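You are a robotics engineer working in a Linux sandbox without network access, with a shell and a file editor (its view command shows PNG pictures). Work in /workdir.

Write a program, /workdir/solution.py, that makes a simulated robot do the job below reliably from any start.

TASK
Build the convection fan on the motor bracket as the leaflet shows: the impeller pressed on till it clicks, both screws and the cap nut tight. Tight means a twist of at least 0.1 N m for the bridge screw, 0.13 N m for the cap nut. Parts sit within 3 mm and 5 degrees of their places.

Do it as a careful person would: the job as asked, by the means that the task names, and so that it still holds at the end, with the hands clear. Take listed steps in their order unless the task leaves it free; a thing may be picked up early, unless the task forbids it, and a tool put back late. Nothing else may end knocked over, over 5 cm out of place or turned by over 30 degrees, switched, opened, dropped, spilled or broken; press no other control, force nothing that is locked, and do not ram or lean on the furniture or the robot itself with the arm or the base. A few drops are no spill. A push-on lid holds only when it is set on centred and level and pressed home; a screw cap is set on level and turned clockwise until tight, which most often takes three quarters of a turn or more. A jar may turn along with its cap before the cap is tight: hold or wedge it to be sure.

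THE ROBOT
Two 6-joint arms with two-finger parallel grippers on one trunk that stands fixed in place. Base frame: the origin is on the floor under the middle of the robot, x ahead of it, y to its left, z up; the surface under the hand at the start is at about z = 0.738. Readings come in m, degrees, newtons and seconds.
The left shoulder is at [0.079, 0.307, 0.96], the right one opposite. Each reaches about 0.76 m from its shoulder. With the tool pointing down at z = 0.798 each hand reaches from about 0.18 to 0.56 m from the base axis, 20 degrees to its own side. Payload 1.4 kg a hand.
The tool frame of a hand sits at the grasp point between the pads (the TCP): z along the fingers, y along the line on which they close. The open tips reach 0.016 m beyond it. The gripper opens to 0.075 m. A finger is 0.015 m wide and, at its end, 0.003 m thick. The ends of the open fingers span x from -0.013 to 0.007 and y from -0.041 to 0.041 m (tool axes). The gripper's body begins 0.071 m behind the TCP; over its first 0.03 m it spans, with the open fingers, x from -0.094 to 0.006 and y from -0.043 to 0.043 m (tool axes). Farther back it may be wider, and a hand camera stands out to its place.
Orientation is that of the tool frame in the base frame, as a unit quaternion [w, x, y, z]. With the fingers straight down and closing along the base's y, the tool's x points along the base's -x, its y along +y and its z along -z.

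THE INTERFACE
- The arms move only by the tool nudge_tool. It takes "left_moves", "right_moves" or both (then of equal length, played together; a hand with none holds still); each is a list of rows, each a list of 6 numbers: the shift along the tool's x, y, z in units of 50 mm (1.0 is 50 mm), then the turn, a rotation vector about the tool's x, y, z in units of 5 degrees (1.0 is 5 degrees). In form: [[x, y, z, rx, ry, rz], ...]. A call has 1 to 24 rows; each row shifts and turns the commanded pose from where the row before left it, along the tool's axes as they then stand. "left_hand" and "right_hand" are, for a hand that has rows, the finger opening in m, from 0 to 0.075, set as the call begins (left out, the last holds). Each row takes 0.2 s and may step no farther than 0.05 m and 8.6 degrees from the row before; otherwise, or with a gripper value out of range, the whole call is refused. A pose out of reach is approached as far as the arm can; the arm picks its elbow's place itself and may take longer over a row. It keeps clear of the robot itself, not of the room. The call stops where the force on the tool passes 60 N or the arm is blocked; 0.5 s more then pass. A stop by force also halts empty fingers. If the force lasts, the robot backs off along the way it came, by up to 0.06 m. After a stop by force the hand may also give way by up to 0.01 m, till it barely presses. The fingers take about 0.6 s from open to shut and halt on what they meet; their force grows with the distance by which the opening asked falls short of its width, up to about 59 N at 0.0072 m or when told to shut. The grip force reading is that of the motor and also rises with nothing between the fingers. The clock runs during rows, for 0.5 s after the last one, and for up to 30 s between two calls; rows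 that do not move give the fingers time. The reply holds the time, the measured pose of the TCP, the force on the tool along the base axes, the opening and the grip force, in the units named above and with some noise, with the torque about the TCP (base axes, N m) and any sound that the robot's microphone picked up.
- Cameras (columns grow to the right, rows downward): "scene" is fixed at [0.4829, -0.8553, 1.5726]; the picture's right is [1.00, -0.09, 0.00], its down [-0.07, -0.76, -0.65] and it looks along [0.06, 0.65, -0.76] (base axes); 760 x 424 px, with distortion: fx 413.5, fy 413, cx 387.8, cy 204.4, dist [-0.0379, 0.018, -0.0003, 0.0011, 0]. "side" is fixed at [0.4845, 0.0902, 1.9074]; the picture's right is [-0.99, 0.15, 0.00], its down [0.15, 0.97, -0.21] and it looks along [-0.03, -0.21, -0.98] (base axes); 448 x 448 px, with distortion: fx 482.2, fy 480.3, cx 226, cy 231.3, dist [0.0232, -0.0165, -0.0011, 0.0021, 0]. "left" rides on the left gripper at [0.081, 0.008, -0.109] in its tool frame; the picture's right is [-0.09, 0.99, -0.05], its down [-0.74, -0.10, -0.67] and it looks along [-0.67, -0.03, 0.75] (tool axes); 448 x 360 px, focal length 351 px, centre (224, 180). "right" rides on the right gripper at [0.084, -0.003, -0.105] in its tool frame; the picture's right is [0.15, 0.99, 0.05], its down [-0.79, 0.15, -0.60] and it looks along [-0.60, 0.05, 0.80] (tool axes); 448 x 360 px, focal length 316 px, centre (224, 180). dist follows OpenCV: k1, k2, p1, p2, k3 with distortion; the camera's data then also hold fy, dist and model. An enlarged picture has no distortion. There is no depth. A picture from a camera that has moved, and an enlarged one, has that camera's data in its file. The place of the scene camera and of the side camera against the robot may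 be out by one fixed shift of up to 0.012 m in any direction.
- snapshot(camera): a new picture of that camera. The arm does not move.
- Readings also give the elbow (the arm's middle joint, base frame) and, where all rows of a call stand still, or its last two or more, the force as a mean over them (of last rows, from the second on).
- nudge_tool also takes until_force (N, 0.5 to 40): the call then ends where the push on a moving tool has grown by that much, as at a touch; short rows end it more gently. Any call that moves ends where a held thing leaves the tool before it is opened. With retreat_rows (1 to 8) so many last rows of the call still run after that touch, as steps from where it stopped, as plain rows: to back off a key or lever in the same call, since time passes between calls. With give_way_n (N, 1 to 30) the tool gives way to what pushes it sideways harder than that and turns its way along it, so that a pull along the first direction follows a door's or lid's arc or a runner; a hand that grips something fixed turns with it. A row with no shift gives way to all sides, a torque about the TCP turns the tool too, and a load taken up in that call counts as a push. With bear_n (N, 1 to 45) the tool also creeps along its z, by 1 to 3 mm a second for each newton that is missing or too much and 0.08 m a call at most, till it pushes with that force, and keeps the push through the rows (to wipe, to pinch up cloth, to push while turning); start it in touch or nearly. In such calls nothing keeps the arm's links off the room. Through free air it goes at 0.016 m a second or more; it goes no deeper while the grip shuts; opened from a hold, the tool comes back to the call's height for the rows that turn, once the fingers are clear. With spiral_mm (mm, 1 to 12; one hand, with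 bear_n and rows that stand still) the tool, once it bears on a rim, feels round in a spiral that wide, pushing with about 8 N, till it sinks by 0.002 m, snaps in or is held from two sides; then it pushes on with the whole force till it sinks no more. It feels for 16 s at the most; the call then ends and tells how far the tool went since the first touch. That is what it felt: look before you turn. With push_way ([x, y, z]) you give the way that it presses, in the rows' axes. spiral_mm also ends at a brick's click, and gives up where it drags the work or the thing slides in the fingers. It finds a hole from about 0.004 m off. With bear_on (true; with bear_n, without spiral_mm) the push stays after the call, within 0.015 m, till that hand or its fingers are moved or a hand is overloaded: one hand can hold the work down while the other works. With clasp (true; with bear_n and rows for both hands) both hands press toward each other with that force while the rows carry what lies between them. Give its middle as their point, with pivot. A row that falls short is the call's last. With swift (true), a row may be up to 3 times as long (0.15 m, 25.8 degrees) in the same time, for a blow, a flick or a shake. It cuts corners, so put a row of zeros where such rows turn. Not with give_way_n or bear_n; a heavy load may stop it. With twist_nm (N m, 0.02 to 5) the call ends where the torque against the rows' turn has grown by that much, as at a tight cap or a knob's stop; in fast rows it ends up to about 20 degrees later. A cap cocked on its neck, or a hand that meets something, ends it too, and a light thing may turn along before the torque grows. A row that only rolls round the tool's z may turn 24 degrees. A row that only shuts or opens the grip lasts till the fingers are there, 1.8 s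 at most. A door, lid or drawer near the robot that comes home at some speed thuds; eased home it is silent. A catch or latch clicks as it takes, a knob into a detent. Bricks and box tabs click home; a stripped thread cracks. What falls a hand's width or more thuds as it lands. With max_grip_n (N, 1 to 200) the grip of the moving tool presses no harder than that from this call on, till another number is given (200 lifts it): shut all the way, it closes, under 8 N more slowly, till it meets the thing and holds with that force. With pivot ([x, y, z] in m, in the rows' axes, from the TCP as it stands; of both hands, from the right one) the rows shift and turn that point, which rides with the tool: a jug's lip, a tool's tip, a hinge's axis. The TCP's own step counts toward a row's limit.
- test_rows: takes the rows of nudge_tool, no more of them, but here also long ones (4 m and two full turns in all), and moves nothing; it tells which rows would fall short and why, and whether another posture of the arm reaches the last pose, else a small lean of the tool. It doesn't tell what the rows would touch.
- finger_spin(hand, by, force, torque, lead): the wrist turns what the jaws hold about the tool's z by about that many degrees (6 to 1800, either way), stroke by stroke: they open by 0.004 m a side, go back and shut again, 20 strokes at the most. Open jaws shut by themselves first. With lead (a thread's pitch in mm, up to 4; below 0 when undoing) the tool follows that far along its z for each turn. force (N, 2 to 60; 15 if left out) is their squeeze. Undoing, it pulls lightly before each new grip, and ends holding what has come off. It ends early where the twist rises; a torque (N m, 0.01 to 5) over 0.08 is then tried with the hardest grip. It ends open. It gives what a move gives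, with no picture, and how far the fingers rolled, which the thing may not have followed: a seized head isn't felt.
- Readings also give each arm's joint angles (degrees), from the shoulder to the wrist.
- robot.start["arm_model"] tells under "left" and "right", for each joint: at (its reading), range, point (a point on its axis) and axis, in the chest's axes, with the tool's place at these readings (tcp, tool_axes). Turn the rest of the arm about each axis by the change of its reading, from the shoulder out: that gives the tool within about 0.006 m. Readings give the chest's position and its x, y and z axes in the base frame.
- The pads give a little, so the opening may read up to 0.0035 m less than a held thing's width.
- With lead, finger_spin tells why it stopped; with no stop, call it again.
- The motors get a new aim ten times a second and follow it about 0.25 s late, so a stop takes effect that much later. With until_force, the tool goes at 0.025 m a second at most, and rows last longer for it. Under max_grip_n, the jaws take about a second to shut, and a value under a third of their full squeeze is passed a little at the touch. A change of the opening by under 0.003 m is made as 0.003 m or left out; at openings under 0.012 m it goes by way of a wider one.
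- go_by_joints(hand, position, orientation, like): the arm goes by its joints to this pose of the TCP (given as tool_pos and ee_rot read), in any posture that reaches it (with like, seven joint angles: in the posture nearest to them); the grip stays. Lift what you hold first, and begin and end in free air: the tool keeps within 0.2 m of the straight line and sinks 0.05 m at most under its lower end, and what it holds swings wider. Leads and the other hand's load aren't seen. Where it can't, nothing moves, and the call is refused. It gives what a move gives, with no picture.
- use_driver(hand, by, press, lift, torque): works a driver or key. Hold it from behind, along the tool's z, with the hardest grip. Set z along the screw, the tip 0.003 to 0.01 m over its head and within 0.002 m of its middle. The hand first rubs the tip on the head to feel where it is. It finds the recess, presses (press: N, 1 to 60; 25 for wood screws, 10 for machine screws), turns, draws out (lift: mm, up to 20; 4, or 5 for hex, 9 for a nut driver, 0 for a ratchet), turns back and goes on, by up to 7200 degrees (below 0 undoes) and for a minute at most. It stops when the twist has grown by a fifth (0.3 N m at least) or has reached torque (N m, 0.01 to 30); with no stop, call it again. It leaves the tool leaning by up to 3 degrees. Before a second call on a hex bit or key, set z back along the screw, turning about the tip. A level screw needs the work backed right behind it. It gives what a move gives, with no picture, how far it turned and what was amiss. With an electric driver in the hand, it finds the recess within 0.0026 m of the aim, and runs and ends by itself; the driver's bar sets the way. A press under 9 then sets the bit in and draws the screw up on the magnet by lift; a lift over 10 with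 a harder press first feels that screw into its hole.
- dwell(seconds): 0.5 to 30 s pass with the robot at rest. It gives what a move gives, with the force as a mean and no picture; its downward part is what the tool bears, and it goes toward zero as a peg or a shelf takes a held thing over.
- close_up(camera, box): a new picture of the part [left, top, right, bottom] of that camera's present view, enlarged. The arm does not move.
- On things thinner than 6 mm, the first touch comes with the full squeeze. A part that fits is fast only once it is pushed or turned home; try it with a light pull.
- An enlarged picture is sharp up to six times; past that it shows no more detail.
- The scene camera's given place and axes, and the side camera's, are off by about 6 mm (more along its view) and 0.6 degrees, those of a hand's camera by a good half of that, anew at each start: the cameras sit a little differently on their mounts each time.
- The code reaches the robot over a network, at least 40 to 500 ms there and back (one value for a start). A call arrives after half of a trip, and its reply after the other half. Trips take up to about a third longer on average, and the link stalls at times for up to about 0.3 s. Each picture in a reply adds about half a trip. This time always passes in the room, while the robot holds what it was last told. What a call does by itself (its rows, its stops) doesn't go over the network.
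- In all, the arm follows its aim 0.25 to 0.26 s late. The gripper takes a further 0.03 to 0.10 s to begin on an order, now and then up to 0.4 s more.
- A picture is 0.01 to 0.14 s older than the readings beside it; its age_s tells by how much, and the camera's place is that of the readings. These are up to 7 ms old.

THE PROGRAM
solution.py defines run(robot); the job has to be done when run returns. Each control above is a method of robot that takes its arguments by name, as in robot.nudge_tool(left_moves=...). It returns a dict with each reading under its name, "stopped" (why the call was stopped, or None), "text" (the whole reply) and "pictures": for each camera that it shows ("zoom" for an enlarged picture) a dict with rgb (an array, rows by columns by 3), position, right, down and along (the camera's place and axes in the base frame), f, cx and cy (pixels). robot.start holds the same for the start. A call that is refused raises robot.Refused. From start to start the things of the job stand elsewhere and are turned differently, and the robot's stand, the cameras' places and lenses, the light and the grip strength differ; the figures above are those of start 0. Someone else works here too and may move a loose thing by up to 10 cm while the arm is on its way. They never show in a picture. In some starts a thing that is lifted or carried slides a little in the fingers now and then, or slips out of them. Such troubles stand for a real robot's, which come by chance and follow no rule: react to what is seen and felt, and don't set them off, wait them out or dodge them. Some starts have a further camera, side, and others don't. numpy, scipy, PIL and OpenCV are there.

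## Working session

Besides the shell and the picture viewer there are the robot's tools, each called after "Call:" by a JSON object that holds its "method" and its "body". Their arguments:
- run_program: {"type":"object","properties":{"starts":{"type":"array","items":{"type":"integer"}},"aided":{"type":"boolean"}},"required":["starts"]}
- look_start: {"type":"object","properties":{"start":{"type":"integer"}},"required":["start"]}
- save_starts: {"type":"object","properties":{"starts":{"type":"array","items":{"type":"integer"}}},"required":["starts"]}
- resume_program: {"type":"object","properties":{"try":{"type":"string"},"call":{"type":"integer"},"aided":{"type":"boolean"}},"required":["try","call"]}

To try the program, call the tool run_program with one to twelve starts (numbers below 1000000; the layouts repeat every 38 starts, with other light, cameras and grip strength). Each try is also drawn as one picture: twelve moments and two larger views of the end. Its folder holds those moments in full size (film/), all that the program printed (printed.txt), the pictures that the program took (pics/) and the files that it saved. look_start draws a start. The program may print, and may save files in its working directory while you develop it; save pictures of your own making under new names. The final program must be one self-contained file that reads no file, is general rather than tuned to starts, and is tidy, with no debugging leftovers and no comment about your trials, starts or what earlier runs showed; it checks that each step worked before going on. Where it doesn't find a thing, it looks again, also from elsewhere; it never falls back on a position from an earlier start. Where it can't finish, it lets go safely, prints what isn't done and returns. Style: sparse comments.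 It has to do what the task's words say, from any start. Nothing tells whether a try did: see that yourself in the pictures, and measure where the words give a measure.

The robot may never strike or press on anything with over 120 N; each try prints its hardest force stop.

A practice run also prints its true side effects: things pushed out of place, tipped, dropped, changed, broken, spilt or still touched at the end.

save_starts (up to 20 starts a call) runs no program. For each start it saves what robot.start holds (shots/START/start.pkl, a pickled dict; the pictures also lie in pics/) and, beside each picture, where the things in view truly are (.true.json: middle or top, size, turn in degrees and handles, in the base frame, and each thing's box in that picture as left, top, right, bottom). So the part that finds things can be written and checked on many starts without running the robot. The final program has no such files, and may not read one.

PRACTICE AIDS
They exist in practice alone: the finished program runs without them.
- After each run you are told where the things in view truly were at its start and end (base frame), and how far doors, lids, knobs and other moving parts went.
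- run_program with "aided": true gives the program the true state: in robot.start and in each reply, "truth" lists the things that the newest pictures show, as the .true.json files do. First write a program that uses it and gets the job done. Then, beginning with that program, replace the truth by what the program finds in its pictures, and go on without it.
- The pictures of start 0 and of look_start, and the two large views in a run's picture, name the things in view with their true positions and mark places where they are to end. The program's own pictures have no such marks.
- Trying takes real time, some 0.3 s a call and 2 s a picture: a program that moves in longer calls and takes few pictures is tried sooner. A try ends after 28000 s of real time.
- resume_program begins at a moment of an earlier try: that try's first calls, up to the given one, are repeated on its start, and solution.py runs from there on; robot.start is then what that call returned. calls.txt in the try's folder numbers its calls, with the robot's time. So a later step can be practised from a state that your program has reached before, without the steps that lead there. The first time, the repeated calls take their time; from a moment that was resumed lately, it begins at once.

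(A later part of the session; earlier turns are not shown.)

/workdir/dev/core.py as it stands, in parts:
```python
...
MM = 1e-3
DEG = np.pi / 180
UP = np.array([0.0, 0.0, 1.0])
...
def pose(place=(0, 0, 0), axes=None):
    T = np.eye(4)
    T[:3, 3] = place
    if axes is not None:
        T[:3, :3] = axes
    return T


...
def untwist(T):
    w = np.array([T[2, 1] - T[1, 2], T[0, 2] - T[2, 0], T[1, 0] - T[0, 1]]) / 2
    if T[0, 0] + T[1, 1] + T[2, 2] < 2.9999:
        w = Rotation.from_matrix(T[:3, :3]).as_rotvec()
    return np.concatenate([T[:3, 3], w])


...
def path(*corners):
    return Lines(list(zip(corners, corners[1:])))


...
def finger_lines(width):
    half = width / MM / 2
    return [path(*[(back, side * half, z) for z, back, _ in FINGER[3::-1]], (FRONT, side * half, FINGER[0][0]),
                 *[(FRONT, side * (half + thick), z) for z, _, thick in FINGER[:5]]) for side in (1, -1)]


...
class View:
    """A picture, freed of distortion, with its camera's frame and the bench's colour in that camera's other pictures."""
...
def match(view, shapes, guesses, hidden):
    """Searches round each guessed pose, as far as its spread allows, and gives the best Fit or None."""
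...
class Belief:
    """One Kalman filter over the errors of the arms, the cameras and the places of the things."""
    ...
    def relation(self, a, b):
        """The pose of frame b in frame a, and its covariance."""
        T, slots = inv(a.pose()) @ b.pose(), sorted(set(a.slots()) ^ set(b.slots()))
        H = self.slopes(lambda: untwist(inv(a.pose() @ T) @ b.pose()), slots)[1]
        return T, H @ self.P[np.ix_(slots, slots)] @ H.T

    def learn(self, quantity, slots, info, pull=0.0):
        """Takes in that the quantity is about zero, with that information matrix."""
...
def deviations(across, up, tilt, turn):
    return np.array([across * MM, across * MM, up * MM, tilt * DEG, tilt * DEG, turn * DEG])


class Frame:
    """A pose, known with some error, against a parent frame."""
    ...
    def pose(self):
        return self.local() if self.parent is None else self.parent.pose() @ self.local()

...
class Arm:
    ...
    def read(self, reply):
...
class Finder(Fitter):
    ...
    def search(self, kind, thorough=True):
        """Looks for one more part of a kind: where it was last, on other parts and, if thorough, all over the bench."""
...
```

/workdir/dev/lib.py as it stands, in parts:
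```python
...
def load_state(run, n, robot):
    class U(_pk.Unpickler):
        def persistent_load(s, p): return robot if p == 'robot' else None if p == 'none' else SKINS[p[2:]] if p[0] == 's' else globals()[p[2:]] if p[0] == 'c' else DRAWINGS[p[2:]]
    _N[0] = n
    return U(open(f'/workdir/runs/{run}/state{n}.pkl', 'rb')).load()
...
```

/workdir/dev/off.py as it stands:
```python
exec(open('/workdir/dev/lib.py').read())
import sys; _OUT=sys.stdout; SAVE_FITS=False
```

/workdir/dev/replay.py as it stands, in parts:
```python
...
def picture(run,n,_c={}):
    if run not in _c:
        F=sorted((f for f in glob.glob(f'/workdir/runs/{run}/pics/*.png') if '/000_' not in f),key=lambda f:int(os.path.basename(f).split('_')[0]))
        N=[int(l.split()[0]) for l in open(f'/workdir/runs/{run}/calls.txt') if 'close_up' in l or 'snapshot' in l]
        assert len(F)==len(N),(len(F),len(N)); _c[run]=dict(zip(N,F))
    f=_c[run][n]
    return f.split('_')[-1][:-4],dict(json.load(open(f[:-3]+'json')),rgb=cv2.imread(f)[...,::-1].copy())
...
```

```bash
cd /workdir && cat src/d_vision.py && cat strip.py
```

```text
# ---------------------------------------------------------------- pictures

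# The ranges of lightness, greenness and warmth against the bench.
TONES = {'bench': ((-0.6, 0.3), (-0.35, 1.2), (-0.09, 0.09)), 'dark': ((-9, -0.5), (-2.5, 0.25), (-0.12, 0.14)),
         'black': ((-9, -0.1), (-2.5, -0.5), (-0.12, 0.14)), 'steel': ((-9, 9), (-2.2, -0.35), (-0.1, 0.2)),
         'grey': ((-0.3, 9), (-2.2, -0.4), (-0.12, 0.16)), 'white': ((-0.15, 9), (-2.2, -0.35), (-0.1, 0.18)),
         'blue': ((-9, 9), (-9, 9), (-9, -0.14)), 'brass': ((-9, 9), (-0.3, 9), (0.2, 9)),
         'copper': ((-9, 9), (-9, 9), (0.25, 9)), 'red': ((-0.7, 9), (-9, -1.3), (0.25, 9))}


class View:
    """A picture, freed of distortion, with its camera's frame and the bench's colour in that camera's other pictures."""

    def __init__(self, picture, frame, greens):
        self.frame, self.greens, self.f = frame, greens, picture['f']
        self.centre = np.array([picture['cx'], picture['cy']]) - 0.5
        self.rgb = np.asarray(picture['rgb'], np.uint8)
        if 'dist' in picture:
            ideal = np.array([[self.f, 0, self.centre[0]], [0, self.f, self.centre[1]], [0, 0, 1]])
            lens = ideal.copy()
            lens[1, 1] = picture.get('fy', self.f)
            self.rgb = cv2.undistort(self.rgb, lens, np.array(picture['dist'], float), None, ideal)
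        self.size, self.maps = np.array(self.rgb.shape[1::-1]), {}

    @property
    def soft(self):
        if 'soft' not in self.maps:
            self.maps['soft'] = cv2.GaussianBlur(self.rgb.astype(np.float32) + 25, (0, 0), 0.7)
        return self.maps['soft']

    def pixels(self, points):
        return points[..., :2] / np.maximum(points[..., 2:], 1e-3) * self.f + self.centre

    def inside(self, pixels, border=3):
        return ((pixels > border) & (pixels < self.size - 1 - border)).all(-1)

    def project(self, T, points, ways):
        """Pixels and normals of edge points."""
        u = self.pixels(apply(T, points))
        t = self.pixels(apply(T, points + ways * 1e-5)) - u
        return u, t[:, ::-1] * [1, -1] / (norm(t, axis=1)[:, None] + 1e-15)

    def nearest_edges(self, u, normals, reach):
        """For each pixel, the offset along its normal to the likeliest edge, and that edge's clearness."""
        steps = np.arange(-2 * reach - 2, 2 * reach + 3) * 0.5
        line = u[:, None] + steps[None, :, None] * normals[:, None]
        along = normals[:, None, ::-1] * [-1, 1]
        colour = sum(cv2.remap(self.soft, (line + k * along).astype(np.float32), None, cv2.INTER_CUBIC,
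                               borderMode=cv2.BORDER_REPLICATE) for k in (-2.4, -1.2, 0, 1.2, 2.4))
        slope = norm(colour[:, 2:] - colour[:, :-2], axis=2) / colour.mean((1, 2))[:, None]
        before, here, after, steps = slope[:, :-2], slope[:, 1:-1], slope[:, 2:], steps[2:-2]
        clear = ((here > before) & (here >= after)) * here ** 2 / (here ** 2 + 0.05 ** 2)
        rows, best = np.arange(len(u)), (clear * here ** 0.25 * np.exp(-2 * (steps / reach) ** 2)).argmax(1)
        a, b, c = before[rows, best], here[rows, best], after[rows, best]
        return steps[best] + np.clip(0.25 * (a - c) / np.minimum(a - 2 * b + c, -1e-6), -0.25, 0.25), clear[rows, best]

    def edge_maps(self, shrink):
        """Eight maps of how clearly an edge with that normal runs through each pixel."""
        if shrink not in self.maps:
            image = cv2.GaussianBlur(np.log(self.soft), (0, 0), 0.5 * shrink)[::shrink, ::shrink]
            gx, gy = cv2.Sobel(image, -1, 1, 0) / 8, cv2.Sobel(image, -1, 0, 1) / 8
            xx, xy, yy = (gx * gx).sum(2), (gx * gy).sum(2), (gy * gy).sum(2)
            maps = []
            for a in np.arange(8) * np.pi / 8:
                across = xx * np.cos(a) ** 2 + xy * np.sin(2 * a) + yy * np.sin(a) ** 2
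                clear = across / (across + 5 * (xx + yy - across) + 0.3 * cv2.dilate(xx + yy, None) + 0.025 ** 2)
                clear = clear.astype(np.float32)
                maps.append(cv2.GaussianBlur(clear, (0, 0), 0.8) - 0.5 * cv2.blur(clear, (15, 15)))
            self.maps[shrink] = np.array(maps)
        return self.maps[shrink]

    def tones(self, lax=False):
        """For each tone, the pixels that have it (if lax, or come near it), judged against the green bench round them."""
        red, green, blue = cv2.split(np.log(self.soft - 13))
        colour = np.dstack([(red + green + blue) / 3, green - (red + blue) / 2, (red - blue) / 2])
        small = cv2.resize(colour, None, fx=0.25, fy=0.25, interpolation=cv2.INTER_AREA)
        bare = abs(small[..., 2] + 0.05) < 0.2
        if bare.mean() > 0.1:
            bare &= small[..., 1] > np.percentile(small[bare, 1], 88) - 0.05
            self.greens.append(np.median(small[bare], 0))
        usual = np.median(self.greens or [(4.8, 0.18, 0)], 0).astype(np.float32)
        bare = ((small[..., 1] > 0.81 * usual[1] - 0.034) & (abs(small[..., 2] - usual[2]) < 0.12))[..., None]
        sums = cv2.GaussianBlur(np.dstack([small * bare, bare]), (0, 0), 10)
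        ground = cv2.resize((sums[..., :3] + 0.02 * usual) / (sums[..., 3:] + 0.02), colour.shape[1::-1])
        colour -= ground
        colour[..., 1] /= 0.5 * ground[..., 1] + 0.09
        tones = {}
        for tone, ranges in TONES.items():
            low, high = np.transpose(ranges)
            leeway = np.array([0.2, 0.6 if low[2] > 0 else 0.08, 0.04]) * (lax and tone != 'bench')
            tones[tone] = cv2.inRange(colour, low - leeway, high + leeway) > 0
        tones['steel'] |= tones['dark']
        tones['black'] |= tones['dark']
        return tones

    def slide(self, u, normals, reach, shrink):
        """How well an outline matches at each shift up to reach: the shifts and their scores."""
        maps, n = self.edge_maps(shrink), int(np.ceil(reach / shrink))
        kinds = np.round(np.arctan2(normals[:, 1], normals[:, 0]) / np.pi * 8).astype(int) % 8
        total = np.zeros((2 * n + 1, 2 * n + 1), np.float32)
        for kind, (x, y) in zip(kinds, np.round(u / shrink).astype(int).tolist()):
            x0, y0 = max(x - n, 0), max(y - n, 0)
            piece = maps[kind, y0:max(y + n + 1, 0), x0:max(x + n + 1, 0)]
            if piece.size:
                total[y0 - y + n:y0 - y + n + piece.shape[0], x0 - x + n:x0 - x + n + piece.shape[1]] += piece
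        return np.stack(np.meshgrid(*[np.arange(-n, n + 1) * shrink] * 2), -1), total / len(u)


def outline(shapes, T, gap):
    """Points and directions of the edges that a camera sees of shapes at pose T in its frame."""
    eye = inv(T)[:3, 3]
    edges = [shape.edges(eye, gap) for shape in shapes]
    points, ways = np.vstack([e[0] for e in edges]), np.vstack([e[1] for e in edges])
    keep = ~covered(shapes, eye, points, -0.03 * MM)
    return points[keep], ways[keep]


def covered(shapes, eye, points, margin):
    hidden = np.zeros(len(points), bool)
    for shape in shapes:
        if shape.solid:
            hidden |= shape.hides(eye, points, margin)
    return hidden


def pixel_rates(view, T, points, normals):
    """How the pixels move along their normals with a twist of the thing."""
    p = apply(T, points)
    pull = np.column_stack([normals, -(normals * p[:, :2]).sum(1) / p[:, 2]]) * (view.f / p[:, 2:]) @ T[:3, :3]
    return np.hstack([pull, np.cross(points, pull)])


class Fit:
    """The pose in a camera's frame at which a drawing best matches the picture's edges, near an expected pose."""

    def __init__(self, view, shapes, T, expected, spread_, hidden, reaches):
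        self.T, self.expected, self.score, self.count = T, expected, 0.0, 0
        stiff = inv(spread_ + np.eye(6) * 1e-12)
        for k, reach in enumerate(reaches):
            scale = view.f / T[2, 3]
            if k % 3 == 0:
                points, ways = outline(shapes, T, 4 / scale)
                keep = view.inside(view.pixels(apply(T, points))) & ~hidden(apply(T, points))
                points, ways, self.share = points[keep], ways[keep], keep.mean()
                if len(points) < 10:
                    return
            u, normals = view.project(T, points, ways)
            miss, clear = view.nearest_edges(u, normals, reach)
            rates, home, x = pixel_rates(view, T, points, normals), untwist(inv(T) @ expected), np.zeros(6)
            noise = np.hypot(0.3, 0.07 * MM * scale)
            width = max(reach / 4, 1.3 * noise)
            ray = np.append(points.mean(0) - inv(T)[:3, 3], np.zeros(3)) * 0.12 * MM * scale / norm(u.std(0))
            left = miss
            for _ in range(4):
                weight = clear / (1 + (left / width) ** 2) ** 1.5 / noise ** 2 / (1.5 + len(u) / 80)
                info, pull = rates.T @ (rates * weight[:, None]), rates.T @ (weight * miss)
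                sizing = np.outer(ray, ray) / (1 + ray @ info @ ray)  # a small error of size looks like one of distance
                self.info, self.pull = info - info @ sizing @ info, pull - info @ sizing @ pull
                x = solve(self.info + stiff, self.pull + stiff @ home)
                left = miss - rates @ (x + sizing @ (pull - info @ x))
            T = T @ twist(x)
        self.T, self.pull, self.count = T, self.pull - self.info @ x, len(u)
        self.score = np.mean(clear * (abs(left) < 0.5 + 1.2 * noise))
        self.strain, self.moved = (home - x) @ stiff @ (home - x), norm((T - expected) @ [*points.mean(0), 1])

    def good(self, least):
        ample = self.count > (50 if self.score > 0.85 else 70) or self.count > 24 and (self.share > 0.45 or self.moved < 2.5 * MM)
        return self.score > least and self.strain < 40 and ample


def leads(view, shapes, home, spread_, hidden):
    """Poses near a guessed one at which the outline fits roughly, with their scores and the grain of the search."""
    points, ways = outline(shapes, home, 4 * home[2, 3] / view.f)
    middle = points.mean(0)
    ray = middle - inv(home)[:3, 3]
    rates = np.vstack([pixel_rates(view, home, np.tile(middle, (2, 1)), np.eye(2)), np.append(ray, np.cross(middle, ray)) / (ray @ ray)])
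    blur = rates @ spread_ @ rates.T + np.diag([1, 1, 1e-8])
    reach, u = min(3.5 * np.sqrt(np.linalg.eigvalsh(blur[:2, :2])[1]), 200), view.pixels(apply(home, points))
    keep = view.inside(u, -reach / 3) & ~hidden(apply(home, points))
    if keep.sum() < 10:
        return
    size, swell = np.ptp(u[keep], axis=0).max(), inv(blur)[2, 2] ** -0.5
    shrink = int(np.clip(size / 70, 1, max(1, min(reach / 8, 3))))
    for farther in (0, -1.3, 1.3) if size * swell > 3.5 else (0,):
        T = home @ twist(spread_ @ rates.T @ solve(blur, [0, 0, farther * swell]))
        shifts, score = view.slide(*view.project(T, points[keep], ways[keep]), reach, shrink)
        score -= 0.004 * (((shifts @ inv(blur[:2, :2])) * shifts).sum(-1) + farther ** 2)
        peaks = score >= cv2.dilate(score, np.ones((5, 5), np.uint8))
        for k in np.argsort(-score[peaks])[:2]:
            yield score[peaks][k], T @ twist(spread_ @ rates[:2].T @ solve(blur[:2, :2], shifts[peaks][k])), shrink


def match(view, shapes, guesses, hidden):
    """Searches round each guessed pose, as far as its spread allows, and gives the best Fit or None."""
    starts = sorted(((*lead, guess) for guess in guesses for lead in leads(view, shapes, *guess, hidden)),
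                    key=lambda start: -start[0])
    fits = [Fit(view, shapes, T, *guess, hidden, (3 + 2 * shrink, 2 + 2 * shrink, 3 + shrink, 4, 3, 3))
            for score, T, shrink, guess in starts[:min(2 + len(starts) // 6, 6)] if score > 0.7 * starts[0][0]]
    return max((fit for fit in fits if fit.count), key=lambda fit: fit.score - 0.003 * fit.strain, default=None)


import ast,glob,re,sys
src=''.join(open(f).read() for f in sorted(glob.glob('/workdir/src/*.py')))
tree=ast.parse(src); lines=src.split('\n'); drop=set()
def dbg(s): return isinstance(s,ast.Expr) and isinstance(s.value,ast.Call) and getattr(s.value.func,'id','') in('say','DBG','CHECKPOINT')
for node in ast.walk(tree):
    for field in ('body','orelse','finalbody'):
        body=getattr(node,field,None)
        if isinstance(body,list) and body:
            if all(dbg(s) for s in body): print('SOLE',body[0].lineno,lines[body[0].lineno-1])
            keep={l for s in body if not dbg(s) and not hasattr(s,'body') for l in range(s.lineno,s.end_lineno+1)}
            for s in body:
                if dbg(s):
                    r=set(range(s.lineno,s.end_lineno+1))
                    if r&keep or not lines[s.lineno-1].lstrip().startswith(('say','DBG','CHECKPOINT')): print('JOINED',s.lineno,lines[s.lineno-1])
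                    drop|=r
out='\n'.join(l for k,l in enumerate(lines,1) if k not in drop)
out=re.sub(r'\n+(# -{20,} .*)\n+(?=(def|class) )',r'\n\n\n\1\n\n',out)
out=re.sub(r'\n+(# -{20,} .*)\n+',r'\n\n\n\1\n\n',out).rstrip()+'\n'
open('/workdir/final.py','w').write(out)
t=ast.parse(out)
import builtins
names={n.id for n in ast.walk(t) if isinstance(n,ast.Name) and isinstance(n.ctx,ast.Load)}
attrs={n.attr for n in ast.walk(t) if isinstance(n,ast.Attribute) and isinstance(n.ctx,ast.Load)}
stores={n.id for n in ast.walk(t) if isinstance(n,ast.Name) and isinstance(n.ctx,ast.Store)}|{a.arg for a in ast.walk(t) if isinstance(a,ast.arg)}|{n.name for n in ast.walk(t) if isinstance(n,(ast.FunctionDef,ast.ClassDef,ast.ExceptHandler))}|{(a.asname or a.name) for n in ast.walk(t) if isinstance(n,(ast.Import,ast.ImportFrom)) for a in n.names}
print('undefined',names-stores-set(dir(builtins)))
print('unused',{s for s in stores-names-attrs if s and not s.startswith('_')})
print('unused attrs',{n.attr for n in ast.walk(t) if isinstance(n,ast.Attribute) and isinstance(n.ctx,ast.Store)}-attrs)
for f in ast.walk(t):
    if isinstance(f,ast.FunctionDef):
        ld={n.id for n in ast.walk(f) if isinstance(n,ast.Name) and isinstance(n.ctx,ast.Load)}
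        st={n.id for n in ast.walk(f) if isinstance(n,ast.Name) and isinstance(n.ctx,ast.Store)}|{a.arg for a in f.args.args}
        if st-ld-{'_','self'}: print('unused local',f.name,st-ld-{'_','self'})
print(len(out.split('\n')),'lines; long:',[(k,len(l)) for k,l in enumerate(out.split('\n'),1) if len(l)>130])
```

```bash
cd /workdir && cat dev/replay.py && cat /tmp/t55.py; grep -n "measure_fingers\|finger_lines\|self.camera" src/*.py; ls -t /tmp/t*.py | head -5
```

```text
exec(open('/workdir/dev/off.py').read())
import json,glob,os,re
os.makedirs('/tmp/rp',exist_ok=True); os.chdir('/tmp/rp'); KEEP=False
class End(Exception): pass
def picture(run,n,_c={}):
    if run not in _c:
        F=sorted((f for f in glob.glob(f'/workdir/runs/{run}/pics/*.png') if '/000_' not in f),key=lambda f:int(os.path.basename(f).split('_')[0]))
        N=[int(l.split()[0]) for l in open(f'/workdir/runs/{run}/calls.txt') if 'close_up' in l or 'snapshot' in l]
        assert len(F)==len(N),(len(F),len(N)); _c[run]=dict(zip(N,F))
    f=_c[run][n]
    return f.split('_')[-1][:-4],dict(json.load(open(f[:-3]+'json')),rgb=cv2.imread(f)[...,::-1].copy())
class Replay:
    Refused=RuntimeError
    def __init__(s,run,last=1e9):
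        s.run=run; s.last=last; s.C={c[0]:c for c in _pk.load(open(f'/workdir/runs/{run}/log.pkl','rb'))[0]}
    def __getattr__(s,name):
        if name.startswith('__'): raise AttributeError
        def call(**kw):
            _N[0]+=1; n,nm,k,r=s.C[_N[0]]
            pic=name in('snapshot','close_up')
            if n>s.last or pic!=(nm in('snapshot','close_up')): raise End(n)
            if 'truth' in r: TRUTH['now']=r['truth']
            if pic: p=picture(s.run,n)[1]; r=dict(r,pictures={'zoom':p,kw['camera']:p})
            return r
        return call
def before(run,n): return max(k for k in (int(re.search(r'state(\d+)',f)[1]) for f in glob.glob(f'/workdir/runs/{run}/state*.pkl')) if k<=n)
exec(open('/workdir/dev/replay.py').read()); SAVE_FITS=False
for run in ['050_start89','050_start88','050_start87','050_start94']:
  for n in (200,230,520,1190):
    B=load_state(run,before(run,n),None)
    print(run,n,[ (a.side,(untwist(inv(a.mount)@a.camera.local())/[MM,MM,MM,DEG,DEG,DEG]).round(1).tolist()) for a in B.arms])
src/c_parts.py:58:def finger_lines(width):
src/f_arm.py:58:        self.camera = Frame(belief, self, self.mount, deviations(2.5, 3, 0.4, 0.4))
src/g_world.py:50:        self.cameras = {arm.side: arm.camera for arm in self.arms}
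src/g_world.py:53:        self.fixed = [name for name in self.lenses if name not in self.cameras]
src/g_world.py:55:            self.cameras[name] = Frame(self.belief, None, camera_pose(self.lenses[name]), deviations(8, 11, 0.6, 0.6))
src/g_world.py:86:        return View(picture, self.cameras[camera], self.greens[camera])
src/g_world.py:91:        size, p = np.array(np.shape(lens['rgb'])[1::-1]), apply(inv(self.cameras[camera].pose()), point)
src/g_world.py:166:    def measure_fingers(self, arm, view):
src/g_world.py:168:        fit = match(view, finger_lines(arm.width), [guess], lambda points: np.zeros(len(points), bool))
src/k_find.py:224:                    self.measure_fingers(arm, view)
/tmp/t55.py
/tmp/t54.py
/tmp/t51.py
/tmp/t50.py
/tmp/t53.py
```

```bash
cd /workdir && cat src/e_belief.py && sed -n 1,140p src/f_arm.py
```

```text
# ---------------------------------------------------------------- what is known

class Belief:
    """One Kalman filter over the errors of the arms, the cameras and the places of the things."""

    def __init__(self):
        self.x, self.P = np.zeros(0), np.zeros((0, 0))

    def add(self, deviations):
        slots = list(range(len(self.x), len(self.x) + len(deviations)))
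        self.x, self.P = np.pad(self.x, (0, len(slots))), np.pad(self.P, (0, len(slots)))
        self.P[slots, slots] = np.square(deviations)
        return slots

    def fade(self, slots, keep, noise):
        self.x[slots] *= keep
        self.P[slots] *= keep
        self.P[:, slots] *= keep
        self.P[np.ix_(slots, slots)] += noise

    def slopes(self, quantity, slots):
        value, H = quantity(), []
        for slot in slots:
            self.x[slot] += 1e-6
            H.append((quantity() - value) / 1e-6)
            self.x[slot] -= 1e-6
        return value, np.array(H).T

    def relation(self, a, b):
        """The pose of frame b in frame a, and its covariance."""
        T, slots = inv(a.pose()) @ b.pose(), sorted(set(a.slots()) ^ set(b.slots()))
        H = self.slopes(lambda: untwist(inv(a.pose() @ T) @ b.pose()), slots)[1]
        return T, H @ self.P[np.ix_(slots, slots)] @ H.T

    def learn(self, quantity, slots, info, pull=0.0):
        """Takes in that the quantity is about zero, with that information matrix."""
        before = self.x.copy()
        for _ in range(2):
            value, H = self.slopes(quantity, slots)
            PH = self.P[:, slots] @ H.T
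            gain = PH @ inv(np.eye(len(value)) + info @ H @ PH[slots])
            self.x = before + gain @ (pull - info @ (value + H @ (before - self.x)[slots]))
        self.P -= gain @ info @ PH.T
        self.P = (self.P + self.P.T) / 2


def deviations(across, up, tilt, turn):
    return np.array([across * MM, across * MM, up * MM, tilt * DEG, tilt * DEG, turn * DEG])


class Frame:
    """A pose, known with some error, against a parent frame."""

    def __init__(self, belief, parent, T, errors):
        self.belief, self.parent, self.T, self.own = belief, parent, T, belief.add(errors)

    def fix(self, parent, T):
        self.parent, self.T = parent, inv(parent.pose()) @ T
        self.belief.fade(self.own, 0, 0)

    def doubt(self, errors, axes=np.eye(3), pivot=np.zeros(3)):
        """The covariance of errors along axes of the base frame and about a point of this one."""
        M = np.kron(np.eye(2), self.pose()[:3, :3].T @ axes)
        M[:3, 3:] = np.cross(pivot, M[3:, 3:].T).T
        return M @ np.diag(np.square(errors)) @ M.T

    def loosen(self, doubt):
        self.T = self.local()
        self.belief.x[self.own] = 0
        self.belief.fade(self.own, 1, doubt)

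    def local(self):
        return self.T @ twist(self.belief.x[self.own])

    def pose(self):
        return self.local() if self.parent is None else self.parent.pose() @ self.local()

    def place(self, point=(0, 0, 0)):
        return apply(self.pose(), point)

    def slots(self):
        return self.own + ([] if self.parent is None else self.parent.slots())


class Thing(Frame):
    def __init__(self, kind, *placing):
        super().__init__(*placing)
        self.kind, self.shapes, self.skin, self.weight = kind, DRAWINGS[kind], SKINS[kind], WEIGHTS.get(kind, 0)
        self.middle = (self.skin.min(0) + self.skin.max(0)) / 2
        self.size = norm(self.skin - self.middle, axis=1).max()

    def points(self):
        return apply(self.pose(), self.skin)

    def turns(self, most):
        """Steps of turning about the vertical, as far as they make it look different; for a screw in a hole, of leaning."""
        up, step = self.pose()[2, :3], np.clip(6 * MM / self.size, 5 * DEG, 15 * DEG)
        if most and self.kind == 'screw' and up[2] > 0.97:
            leans = [[0, 0, 0]] + [rot(UP * k * 30 * DEG)[0] * 22 * DEG for k in range(12)]
            return [pose(self.middle / 3, rot(lean)) @ pose(-self.middle / 3) for lean in leans]
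        n = int(round(min(most, SYMMETRY.get(self.kind, 0) / 2 if abs(up[2]) > 0.97 else np.pi) / step))
        return [pose(self.middle, rot(up * k * step)) @ pose(-self.middle) for k in range(-n, n + 1)]


# ---------------------------------------------------------------- arms

STILL = [0.0] * 6
ROW = np.repeat([0.05, 5 * DEG], 3)
WOBBLE = deviations(0.7, 0.7, 0.15, 0.15)
SAG = np.array([0, 0.4, 0.1, 1.3, 1.4, 0]) * DEG
LASH = np.array([0.13, 0.06, 0.02, 0.04, 0.1, 0.06]) * DEG
RATTLE = np.array([0.08, 0.04, 0.03, 0.04, 0.06, 0.04]) * DEG
STIFFNESS = np.array([80, 80, 80, 10, 10, 10])
FRICTION = np.array([0.42, 0, 0, 0.72, 0.72, 0.72]) * DEG
LOADED_FRICTION = np.array([0, 1.1, 1.0, 1.2, 1.2, 0]) * DEG
UNEVEN = np.array([0.06, 0.13, 0.18, 0.14, 0.08, 0.08, 0.04, 0.08, 0.1, 0.1, 0.06, 0.06]) * DEG


def camera_pose(picture):
    U, _, V = np.linalg.svd(np.array([picture['right'], picture['down'], picture['along']], float).T)
    return pose(picture['position'], U @ V)


class Drag(Belief):
    """Learns how far the command has to run ahead of each joint, against friction and the weight in the hand."""

    def __init__(self):
        super().__init__()
        self.lasting, self.local, self.weight = self.add(UNEVEN + 0.03 * DEG), self.add(UNEVEN), self.add([0])

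    def lead(self, load, lever, way):
        bias, band = (self.x[self.lasting] + self.x[self.local]).reshape(2, 6)
        return bias + way * (band + FRICTION + LOADED_FRICTION * abs(load)) + self.x[self.weight] * lever / STIFFNESS

    def carry(self, weight):
        self.fade(self.weight, 0, (0.45 * weight) ** 2)
        self.x[self.weight] = weight


class Arm:
    """Moves one arm by its joints, makes up for their friction and tells where the tool truly is."""
    busy, parked, shut, partner = False, False, False, None

    def __init__(self, robot, side, belief):
        self.robot, self.side, self.belief, self.drag = robot, side, belief, Drag()
        self.mirror = 1 if side == 'right' else -1
        model = robot.start['arm_model'][side]
        self.base = np.array(model['point'][0]) * [1, 1, 0] + robot.start['chest position']
        self.q, self.play, self.held, self.hold = self.angles(model['at']), np.zeros(6), None, None
        self.offset = belief.add(np.array([0.5, 0.7, 0.6, 3, 2.5, 2.5]) * DEG)
        self.sag = belief.add(np.array([0, 0.3, 0.4, 0.5, 0.8, 0.1]) * DEG)
        self.stand = belief.add(deviations(14, 12, 0.8, 0.1))
        self.wobble, self.rattle = belief.add(WOBBLE), belief.add(RATTLE)
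        trimmed = pose(self.base + [0.35, 0, -0.08], hand_axes(0))
        self.settle(inverse(trimmed, self.base))
        belief.learn(lambda: (self.pose() - trimmed)[:3, 3], self.slots(), np.eye(3) / (2.5 * MM) ** 2)
        self.read(robot.start)
        self.aim, self.heard = forward(self.q, self.base), ''
        tool = pose(robot.start[side + '_tool_pos'], (np.array(model['tool_axes']) @ robot.start['chest axes']).T)
        lens = robot.start['pictures'][side]
        self.mount, self.field = twist(untwist(inv(tool) @ camera_pose(lens))), np.array([lens['cx'], lens['cy']]) / lens['f']
        self.camera = Frame(belief, self, self.mount, deviations(2.5, 3, 0.4, 0.4))
        eye = self.mount[:3, 3] / MM
        cube = apply(pose(eye, self.mount[:3, :3]), list(itertools.product((-12, 12), (-12, 12), (-24, 0))))
        boom = [(x, eye[1] + y, eye[2] + z) for x in (-20, eye[0]) for y in (-8, 8) for z in (-16, -3)]
        self.hulls = HAND_HULLS + [Hull(cube), Hull(boom)]
        self.corners = np.vstack([hull.corners for hull in self.hulls])

    def angles(self, j):
        return np.array([self.mirror * j[0], j[1], j[3] - 90, j[4], self.mirror * (j[5] - 90), self.mirror * j[6]]) * DEG

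    def read(self, reply):
        self.reply = reply
        q = self.angles(reply[self.side + '_joint angles'])
        T = forward(q, self.base)
        R = Rotation.from_quat(np.roll(reply[self.side + '_ee_rot'], -1)).as_matrix()
        miss = untwist(pose(reply[self.side + '_tool_pos'] - T[:3, 3], R @ T[:3, :3].T))
        weight = np.array([17, 17, 17, 1, 1, 1])
        J = jacobian(q, self.base) * weight[:, None]
        self.settle(q + solve(J.T @ J + np.eye(6), J.T @ (miss * weight)))
        self.width, self.torque = reply[self.side + '_grip_width'], reply[self.side + '_wrist_torque'][2]

    def settle(self, q):
        step, self.q = q - self.q, q
        self.play = np.clip(self.play + np.where(abs(step) > 0.1 * DEG, step / (0.1 * DEG), 0), -1, 1)
        self.load = self.loads(q)[0]
        keep = np.exp(-abs(step).max() / (40 * DEG))
        self.belief.fade(self.wobble, keep, np.diag(WOBBLE ** 2) * (1 - keep ** 2))
        self.drag.fade(self.drag.local, keep, np.diag(UNEVEN ** 2) * (1 - keep ** 2))
        self.shake(np.exp(-abs(step).max() / (3 * DEG)))

    def shake(self, keep=0.0, size=1.0):
        self.belief.fade(self.rattle, keep, np.diag((size * RATTLE) ** 2) * (1 - keep ** 2))

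    def loads(self, q):
        """How heavily gravity loads each joint, and the joints' levers to the fingertips."""
        places, axes, T = chain(q, self.base)
        arms = apply(T, [(-0.04, 0, -0.12), (0, 0, 0.012)])[:, None] - places
        hand, tips = axes[:, 0] * arms[..., 1] - axes[:, 1] * arms[..., 0]
        return -(hand + tips * self.drag.x[self.drag.weight] / 16) / 0.3, tips

    def error(self, load):
        return self.belief.x[self.offset] + self.belief.x[self.rattle] - LASH * self.play + (self.belief.x[self.sag] + SAG) * load

    def root(self):
        x = self.belief.x[self.stand]
        return pose(self.base + x[:3], rot(x[3:]))

    def pose(self, q=None):
        q = self.q + self.error(self.load) if q is None else q + self.error(self.loads(q)[0])
        return self.root() @ forward(q, np.zeros(3)) @ twist(self.belief.x[self.wobble])

    def slots(self):
        return self.offset + self.sag + self.stand + self.wobble + self.rattle

    def joints(self, T):
        """The joint readings at which the tool is truly at T."""
        q = inverse(inv(self.root()) @ T @ twist(-self.belief.x[self.wobble]), np.zeros(3))
        return q - self.error(self.loads(q - self.belief.x[self.offset])[0])

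    def command(self, q, way=0, push=0):
        """The joint command under which joints that move this way arrive at q, with that push downward."""
        load, lever = self.loads(q)
        lead = self.drag.lead(load, lever, way) - push * lever / STIFFNESS
        return np.clip(q + lead, LOWEST - 1.5 * DEG, HIGHEST + 2 * DEG)

    def rows_to(self, q):
        start, goal = self.aim, forward(q, self.base)
        x = untwist(inv(start) @ goal)
        rows, n = [], int(max(norm(x[:3]) / 0.048, norm(x[3:]) / (8.3 * DEG))) + 1
        for k in range(n):
            row = untwist(inv(self.aim) @ between(start, goal, (k + 1) / n))
            self.aim = self.aim @ twist(row)
            rows.append((row / ROW).tolist())
        return rows

    def send(self, rows, opening=None, **options):
        """Plays rows. Tells whether they ran to their end; a stop that was not asked for is trouble."""
        if opening is not None:
            options[self.side + '_hand'], self.shut = float(np.clip(opening, 0, 0.075)), opening == 0
        for k in range(0, len(rows), 24):
            reply = self.robot.nudge_tool(**{self.side + '_moves': rows[k:k + 24]}, **options)
            options.pop(self.side + '_hand', None)
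            self.read(reply)
```

```bash
cd /workdir && sed -n 195,250p src/k_find.py; sed -n 55,75p src/c_parts.py; sed -n 1,30p runs/050_start89/calls.txt | cut -c1-120; sed -n 165,195p runs/050_start89/calls.txt | cut -c1-120
```

```text
        self.spot(camera, view)
        view.maps.clear()

    def visit(self, arm, inward, radius, height, tilt, roll, lean):
        heading = inward * arm.mirror * DEG
        axes = hand_axes(heading, tilt * DEG, lean * arm.mirror * DEG) @ rot(UP * roll * arm.mirror * DEG)
        self.travel(arm, pose(arm.base + rot(UP * heading) @ [radius, 0, height] * MM, axes), 0.075)

    def fixed_views(self, points, radius):
        for arm in self.arms:
            self.park(arm)
        for camera, point in itertools.product(self.fixed, points):
            view = self.zoom(camera, np.array([*point[:2], self.level()]), radius)
            if view:
                yield camera, view

    def close_views(self, points):
        for point in points:
            arm = self.peer(np.array([*point[:2], self.level()]))
            if arm:
                yield arm.side, self.shoot(arm.side)

    def wide_views(self):
        for arm in self.arms:
            yield from self.fixed_views([(0.5, -0.1), (0.5, 0.2), (0.5, -0.4)], 0.2)
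            for stop in LOOKOUTS:
                with suppress(Blocked):
                    self.visit(arm, *stop)
                    view = self.shoot(arm.side)
                    self.measure_fingers(arm, view)
                    yield arm.side, view

    def search_ledges(self, kind):
        """Looks for a small part on top of the flat ones, from two sides; a screw shows but faintly on them."""
        ledges = [thing for thing in self.things if thing.kind in LEDGES and kind not in (*LARGE, 'rotor')]
        ledges.sort(key=lambda ledge: norm(ledge.place() - self.last_seen.get(kind, 0)))
        for least, ledge in itertools.product((0.55, 0.42 if kind == 'screw' else 0.55), ledges):
            arm = self.peer(ledge.place(np.mean(LEDGES[ledge.kind], 0) * MM))
            view = arm and self.shoot(arm.side)
            if self.measure(view, ledge, ledge.doubt(deviations(3, 0, 0, 3), pivot=ledge.middle)):
                spots = ledge.place(np.array(LEDGES[ledge.kind]) * MM)
                hidden = self.hider(view)(apply(inv(view.frame.pose()), spots + UP * 5 * MM))
                if any(self.confirm(arm.side, kind, pose(spot), ledge, least) for spot in spots[~hidden]):
                    thing = self.things[-1]
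                    if any(self.look(eye, thing, least=0.38) for eye in self.vantages(None, thing.place())):
                        return True
                    self.forget(thing)
        return False

    def search(self, kind, thorough=True):
        """Looks for one more part of a kind: where it was last, on other parts and, if thorough, all over the bench."""
        count, near = len(self.known(kind)), [self.last_seen[kind]] if kind in self.last_seen else []
        grid = np.array([(x, y) for y in np.arange(-0.54, 0.5, 0.14) for x in (0.28, 0.45, 0.62)])
        grid = grid[self.inland(grid + [0.05, 0]) > 0] + np.random.default_rng(len(self.eyes)).uniform(-1, 1, 2) * [0.03, 0.07]

        def tour(*views):
FRONT = 6


def finger_lines(width):
    half = width / MM / 2
    return [path(*[(back, side * half, z) for z, back, _ in FINGER[3::-1]], (FRONT, side * half, FINGER[0][0]),
                 *[(FRONT, side * (half + thick), z) for z, _, thick in FINGER[:5]]) for side in (1, -1)]


FINGER_HULLS = [Hull([(x, y, z) for z, back, thick in rows for x in (FRONT, back) for y in (0, thick)])
                for rows in (FINGER[:3], FINGER[2:5], FINGER[4:])]
HAND_HULLS = [Box((-94, 6), (-45, 45), (-92, -68)), Box((-92, -14), (-30, 30), (-200, -92))]


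1 0.8 s go_by_joints
2 1.7 s go_by_joints
3 5.7 s nudge_tool
4 10.2 s nudge_tool
5 10.4 s close_up
6 10.7 s close_up
7 11.5 s close_up
8 12.2 s close_up
9 12.7 s close_up
10 13.6 s close_up
11 14.0 s close_up
12 14.4 s close_up
13 14.9 s close_up
14 15.3 s close_up
15 15.8 s close_up
16 16.4 s close_up
17 16.7 s close_up
18 17.1 s close_up
19 17.4 s close_up
20 17.8 s close_up
21 18.1 s close_up
22 18.5 s close_up
23 18.9 s close_up
24 19.3 s close_up
25 19.6 s close_up
26 20.1 s close_up
27 20.4 s close_up
28 20.8 s close_up
29 21.2 s close_up
30 22.6 s close_up
165 129.9 s close_up
166 130.3 s close_up
167 130.8 s close_up
168 131.1 s close_up
169 133.4 s nudge_tool
170 133.6 s snapshot
171 136.7 s nudge_tool
172 136.9 s snapshot
173 140.2 s nudge_tool
174 140.3 s snapshot
175 140.8 s close_up
176 146.6 s nudge_tool
177 146.8 s snapshot
178 150.1 s nudge_tool
179 150.3 s snapshot
180 154.4 s nudge_tool
181 154.5 s snapshot
182 157.3 s nudge_tool
183 157.4 s snapshot
184 161.4 s nudge_tool
185 161.6 s snapshot
186 167.6 s nudge_tool
187 170.2 s nudge_tool
188 170.4 s snapshot
189 174.3 s nudge_tool
190 174.5 s snapshot
191 177.8 s nudge_tool
192 178.0 s snapshot
193 208.7 s nudge_tool
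194 214.4 s nudge_tool
195 214.6 s close_up
```

```bash
cd /workdir && cat > /tmp/t56.py <<'EOF'
exec(open('/workdir/dev/replay.py').read()); SAVE_FITS=False
import sys
say=lambda *a,**k:None
runs=sorted(os.path.basename(d) for p in sys.argv[1:] for d in glob.glob(f'/workdir/runs/{p}*') if os.path.isdir(d))
for run in runs:
    n0=min(int(re.search(r'state(\d+)',f)[1]) for f in glob.glob(f'/workdir/runs/{run}/state*.pkl'))
    B=load_state(run,n0,None)
    N=[int(l.split()[0]) for l in open(f'/workdir/runs/{run}/calls.txt') if 'snapshot' in l and int(l.split()[0])<=n0]
    pics=[picture(run,n) for n in N]
    for arm in B.arms:
        bel=Belief(); hand=Frame(bel,None,np.eye(4),np.zeros(6)); cam=Frame(bel,hand,arm.mount,deviations(2.5,4.5,0.4,0.4))
        out=[]
        for side,p in pics:
            if side!=arm.side: continue
            view=View(p,cam,[])
            T,S=bel.relation(cam,hand)
            sd=np.sqrt(bel.P[cam.own[2],cam.own[2]])
            best=None
            for k in (0,-2,2,-3.5,3.5):
                fit=match(view,finger_lines(0.0749),[(pose(UP*k*sd)@T,S)],lambda points: np.zeros(len(points), bool))
                if fit and (best is None or fit.score>best.score): best=fit; kk=k
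                if best and best.score>0.72: break
            out.append((round(float(best.score),2),kk) if best else None)
            if best and best.score>0.66:
                slots=cam.own
                bel.learn(lambda: untwist(inv(cam.pose() @ best.T) @ hand.pose()), slots, best.info, best.pull)
        print(run,arm.side,(bel.x[cam.own]/[MM,MM,MM,DEG,DEG,DEG]).round(1).tolist(),' '.join(f'{o[0]}'+(f'({o[1]})' if o[1] else '') for o in out if o),flush=True)
EOF
python3 /tmp/t56.py 050 049 2>&1 | grep -v "^ *#" | tail -60
```

```text
049_start65 left [-1.2, 2.9, -1.7, 0.3, -0.7, 0.5] 0.93 0.98 0.94 0.98 0.94 0.97 0.93 0.95 0.98 0.91 0.97
049_start65 right [-3.8, 2.8, 6.2, 0.5, 0.5, -0.2] 0.93 0.87 0.96 0.95 0.94 0.92 0.94 0.96 0.95 0.8 0.82
049_start67 left [2.6, -2.0, -1.7, 0.6, -0.7, 0.0] 0.9 0.93 0.87 0.93 0.92 0.9 0.88 0.85 0.92 0.82 0.88
049_start67 right [-4.9, -0.2, -8.5, 0.5, 0.6, -0.1] 0.95 0.84 0.91 0.86 0.96 0.93 0.91 0.88 0.95 0.89 0.92
049_start68 left [-0.2, 6.1, -4.7, 0.4, -0.3, 0.2] 0.97 0.94 0.94 0.95 0.93 0.96 0.89 0.96 0.99 0.93 0.95
049_start68 right [0.6, -4.4, -1.1, 0.3, 0.7, -0.3] 0.92 0.98 0.98 0.99 0.97 0.97 0.99 0.99 0.97 0.93 0.97
049_start76 left [2.0, 5.0, -1.7, 1.1, -0.4, 0.1] 0.97 0.98 0.8 0.95 0.93 0.98 0.95 0.85 0.98 0.98 0.96
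049_start76 right [-2.2, 1.6, -3.9, 0.6, 0.6, -0.3] 0.84 0.91 0.8 0.92 0.94 0.9 0.89 0.85 0.92 0.84 0.92
049_start77 left [-3.3, 4.2, 5.6, 0.5, -0.3, 0.3] 0.98 0.98 0.93 0.97 0.95 0.99 0.98 0.94 0.97 0.96 0.93
049_start77 right [-2.5, 0.4, -4.2, 0.9, 0.2, -0.2] 0.97 0.99 0.94 0.89 0.98 0.93 0.93 0.95 0.98 0.92 0.93
049_start78 left [0.3, 1.8, -0.3, 0.4, -0.5, -0.0] 0.97 0.97 0.98 0.99 0.99 0.99 0.99 0.91 0.96 0.99 0.95
049_start78 right [1.0, 1.2, 6.0, 0.5, 0.1, -0.1] 0.95 0.97 0.98 0.98 0.94 0.94 0.95 0.94 0.98 0.93 0.93
049_start79 left [-4.7, 2.8, 4.7, 0.9, -0.1, -0.1] 0.96 0.98 0.97 0.99 0.97 0.99 0.99 0.91 0.95 0.96 0.93
049_start79 right [-3.8, 1.7, 1.9, 0.3, 0.4, -0.1] 0.97 0.92 0.98 0.95 0.99 0.93 0.96 0.95 0.97 0.96 0.99
049_start80 left [1.1, 2.4, 7.4, 0.2, -0.5, 0.5] 0.92 0.95 0.92 0.91 0.94 0.91 0.92 0.91 0.91 0.91 0.87
049_start80 right [-4.8, 1.5, -4.6, 0.5, 0.7, -0.2] 0.89 0.9 0.9 0.9 0.91 0.94 0.92 0.93 0.88 0.85 0.83
049_start81 left [0.1, 1.4, -4.1, 0.6, -0.1, 0.4] 0.97 0.95 0.96 0.97 0.93 0.91 0.91 0.89 0.98 0.97 0.93
049_start81 right [-3.8, 2.1, 2.9, -0.1, 0.7, 0.2] 0.91 0.9 0.91 0.94 0.94 0.92 0.93 0.95 0.92 0.86 0.9
049_start82 left [-2.5, 2.0, 9.1, 0.4, -0.6, 0.1] 0.94 0.98 0.93 0.98 0.94 0.99 0.98 0.84 0.98 0.97 0.9
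049_start82 right [-5.0, 3.3, 4.7, 0.6, 0.9, -0.3] 0.95 0.93 0.97 0.96 0.97 0.91 0.92 0.95 0.98 0.94 0.95
049_start83 left [4.7, 5.5, 1.5, 0.7, -0.3, -0.1] 0.97 0.99 0.98 0.98 0.96 0.98 0.98 0.91 0.98 0.96 0.95
049_start83 right [-2.7, 1.4, -11.5, 0.7, 0.4, -0.5] 0.98 0.97 0.99 0.95 1.0 0.97 0.99 0.97 0.94 0.93 0.96
049_start84 left [1.2, 4.5, 9.5, 0.6, -0.2, 0.0] 0.88 0.92 0.89 0.9 0.89 0.92 0.79 0.86 0.9 0.85 0.88
049_start84 right [-3.1, -3.8, -5.3, 0.6, 0.6, -0.5] 0.94 0.91 0.93 0.94 0.97 0.93 0.91 0.97 0.96 0.93 0.97
050_start85 left [1.4, 2.8, 3.2, 0.8, -0.7, 0.1] 0.99 0.99 0.97 0.99 0.99 0.96 0.99 0.97 0.99 0.96 0.95
050_start85 right [2.5, 3.6, -0.6, 0.5, 0.4, -0.0] 0.82 0.96 0.96 0.87 0.97 0.82 0.92 0.94 0.97 0.82 0.81
050_start86 left [1.0, 0.6, -0.4, 0.7, -0.5, 0.1] 0.98 0.98 0.99 0.96 0.93 0.93 0.93 0.95 0.96 0.97 0.99
050_start86 right [-0.9, 2.2, 1.8, 0.2, 0.1, 0.2] 0.9 0.92 0.97 0.97 0.97 0.96 0.99 0.97 0.87 0.88 0.99
050_start87 left [-2.8, 6.0, 0.5, 0.4, -0.5, 0.3] 0.94 0.95 0.98 0.89 0.95 0.99 0.9 0.95 0.98 0.81 0.88
050_start87 right [-0.1, -0.5, 5.9, 0.7, 0.5, -0.2] 0.92 0.9 0.89 0.94 0.97 0.92 0.94 0.9 0.94 0.76 0.79
050_start88 left [-0.1, 4.2, -1.5, 0.3, -0.5, 0.4] 0.89 0.94 0.9 0.93 0.87 0.94 0.86 0.86 0.93 0.89 0.9
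050_start88 right [2.5, 1.2, 0.7, 0.3, 0.3, -0.2] 0.96 0.98 0.98 0.97 0.98 0.93 0.98 0.96 0.99 0.81 0.91
050_start89 left [3.3, -0.1, 0.3, 0.1, -0.1, 0.1] 0.98 0.95 0.98 0.93 0.9 0.99 0.94 0.95 0.94 0.94 0.96
050_start89 right [-2.7, -0.2, 8.8, 0.3, 0.2, -0.3] 0.88 0.85 0.96 0.96 0.95 0.94 0.96 0.96 0.85 0.77(-3.5) 0.96
050_start90 left [1.9, 3.9, 4.4, 0.4, -0.2, 0.1] 0.98 0.99 0.99 0.98 0.95 0.98 0.97 0.95 0.99 0.95 0.96
050_start90 right [-0.8, 2.0, 1.7, 0.7, 0.9, -0.0] 0.91 0.93 0.92 0.89 0.93 0.91 0.91 0.91 0.94 0.83 0.81
050_start91 left [-2.8, 2.1, 4.7, 0.5, 0.4, -0.0] 0.98 0.99 0.98 0.96 0.96 0.96 0.88 0.92 0.97 0.99 0.99
050_start91 right [-4.3, -0.8, 4.8, 0.3, 0.5, 0.0] 0.93 0.95 0.96 0.95 0.99 0.94 0.97 0.96 0.92 0.85 0.83
050_start92 left [0.4, 3.1, 2.1, 0.6, -1.1, 0.6] 0.95 0.94 0.97 0.95 0.93 0.98 0.83 0.85 0.96 0.94 0.96
050_start92 right [-3.1, 0.2, 2.0, 0.2, 0.5, -0.3] 0.95 0.92 0.94 0.97 0.95 0.87 0.95 0.97 0.73(3.5) 0.92 0.94
050_start93 left [5.0, 3.2, -1.7, 0.4, -0.9, 0.4] 0.86 0.88 0.85 0.87 0.86 0.88 0.87 0.86 0.84 0.87 0.85
050_start93 right [-3.0, 0.5, -4.4, 0.5, 0.7, -0.4] 0.96 0.93 0.98 0.97 0.97 0.97 0.92 0.95 0.96 0.86 0.94
050_start94 left [-0.1, 4.8, -0.7, 0.9, -0.7, 0.2] 0.97 0.99 0.98 0.98 0.92 0.98 0.97 0.93 0.98 0.98 0.93
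050_start94 right [-1.3, 1.7, 4.7, 0.6, 0.6, -0.2] 0.97 0.94 0.97 0.96 0.97 0.96 0.93 0.96 0.94 0.92 0.96
050_start95 left [-0.2, -0.2, 0.3, -0.1, -0.6, 0.1] 0.98 0.98 0.98 0.99 0.93 0.98 0.95 0.92 0.99 0.96 0.97
050_start95 right [-1.6, 3.1, 6.1, 0.3, 0.4, -0.3] 0.94 0.93 0.91 0.94 0.95 0.93 0.9 0.93 0.9 0.85 0.89
050_start96 left [-0.3, -0.5, 1.3, 0.2, 0.0, 0.2] 0.99 0.99 0.99 0.94 0.92 0.99 0.95 0.99 0.99 0.95 0.98
050_start96 right [-1.6, 1.1, 5.5, 0.4, 0.3, -0.4] 0.99 0.93 0.98 0.98 0.98 0.96 0.97 0.98 0.95 0.96 0.96
```

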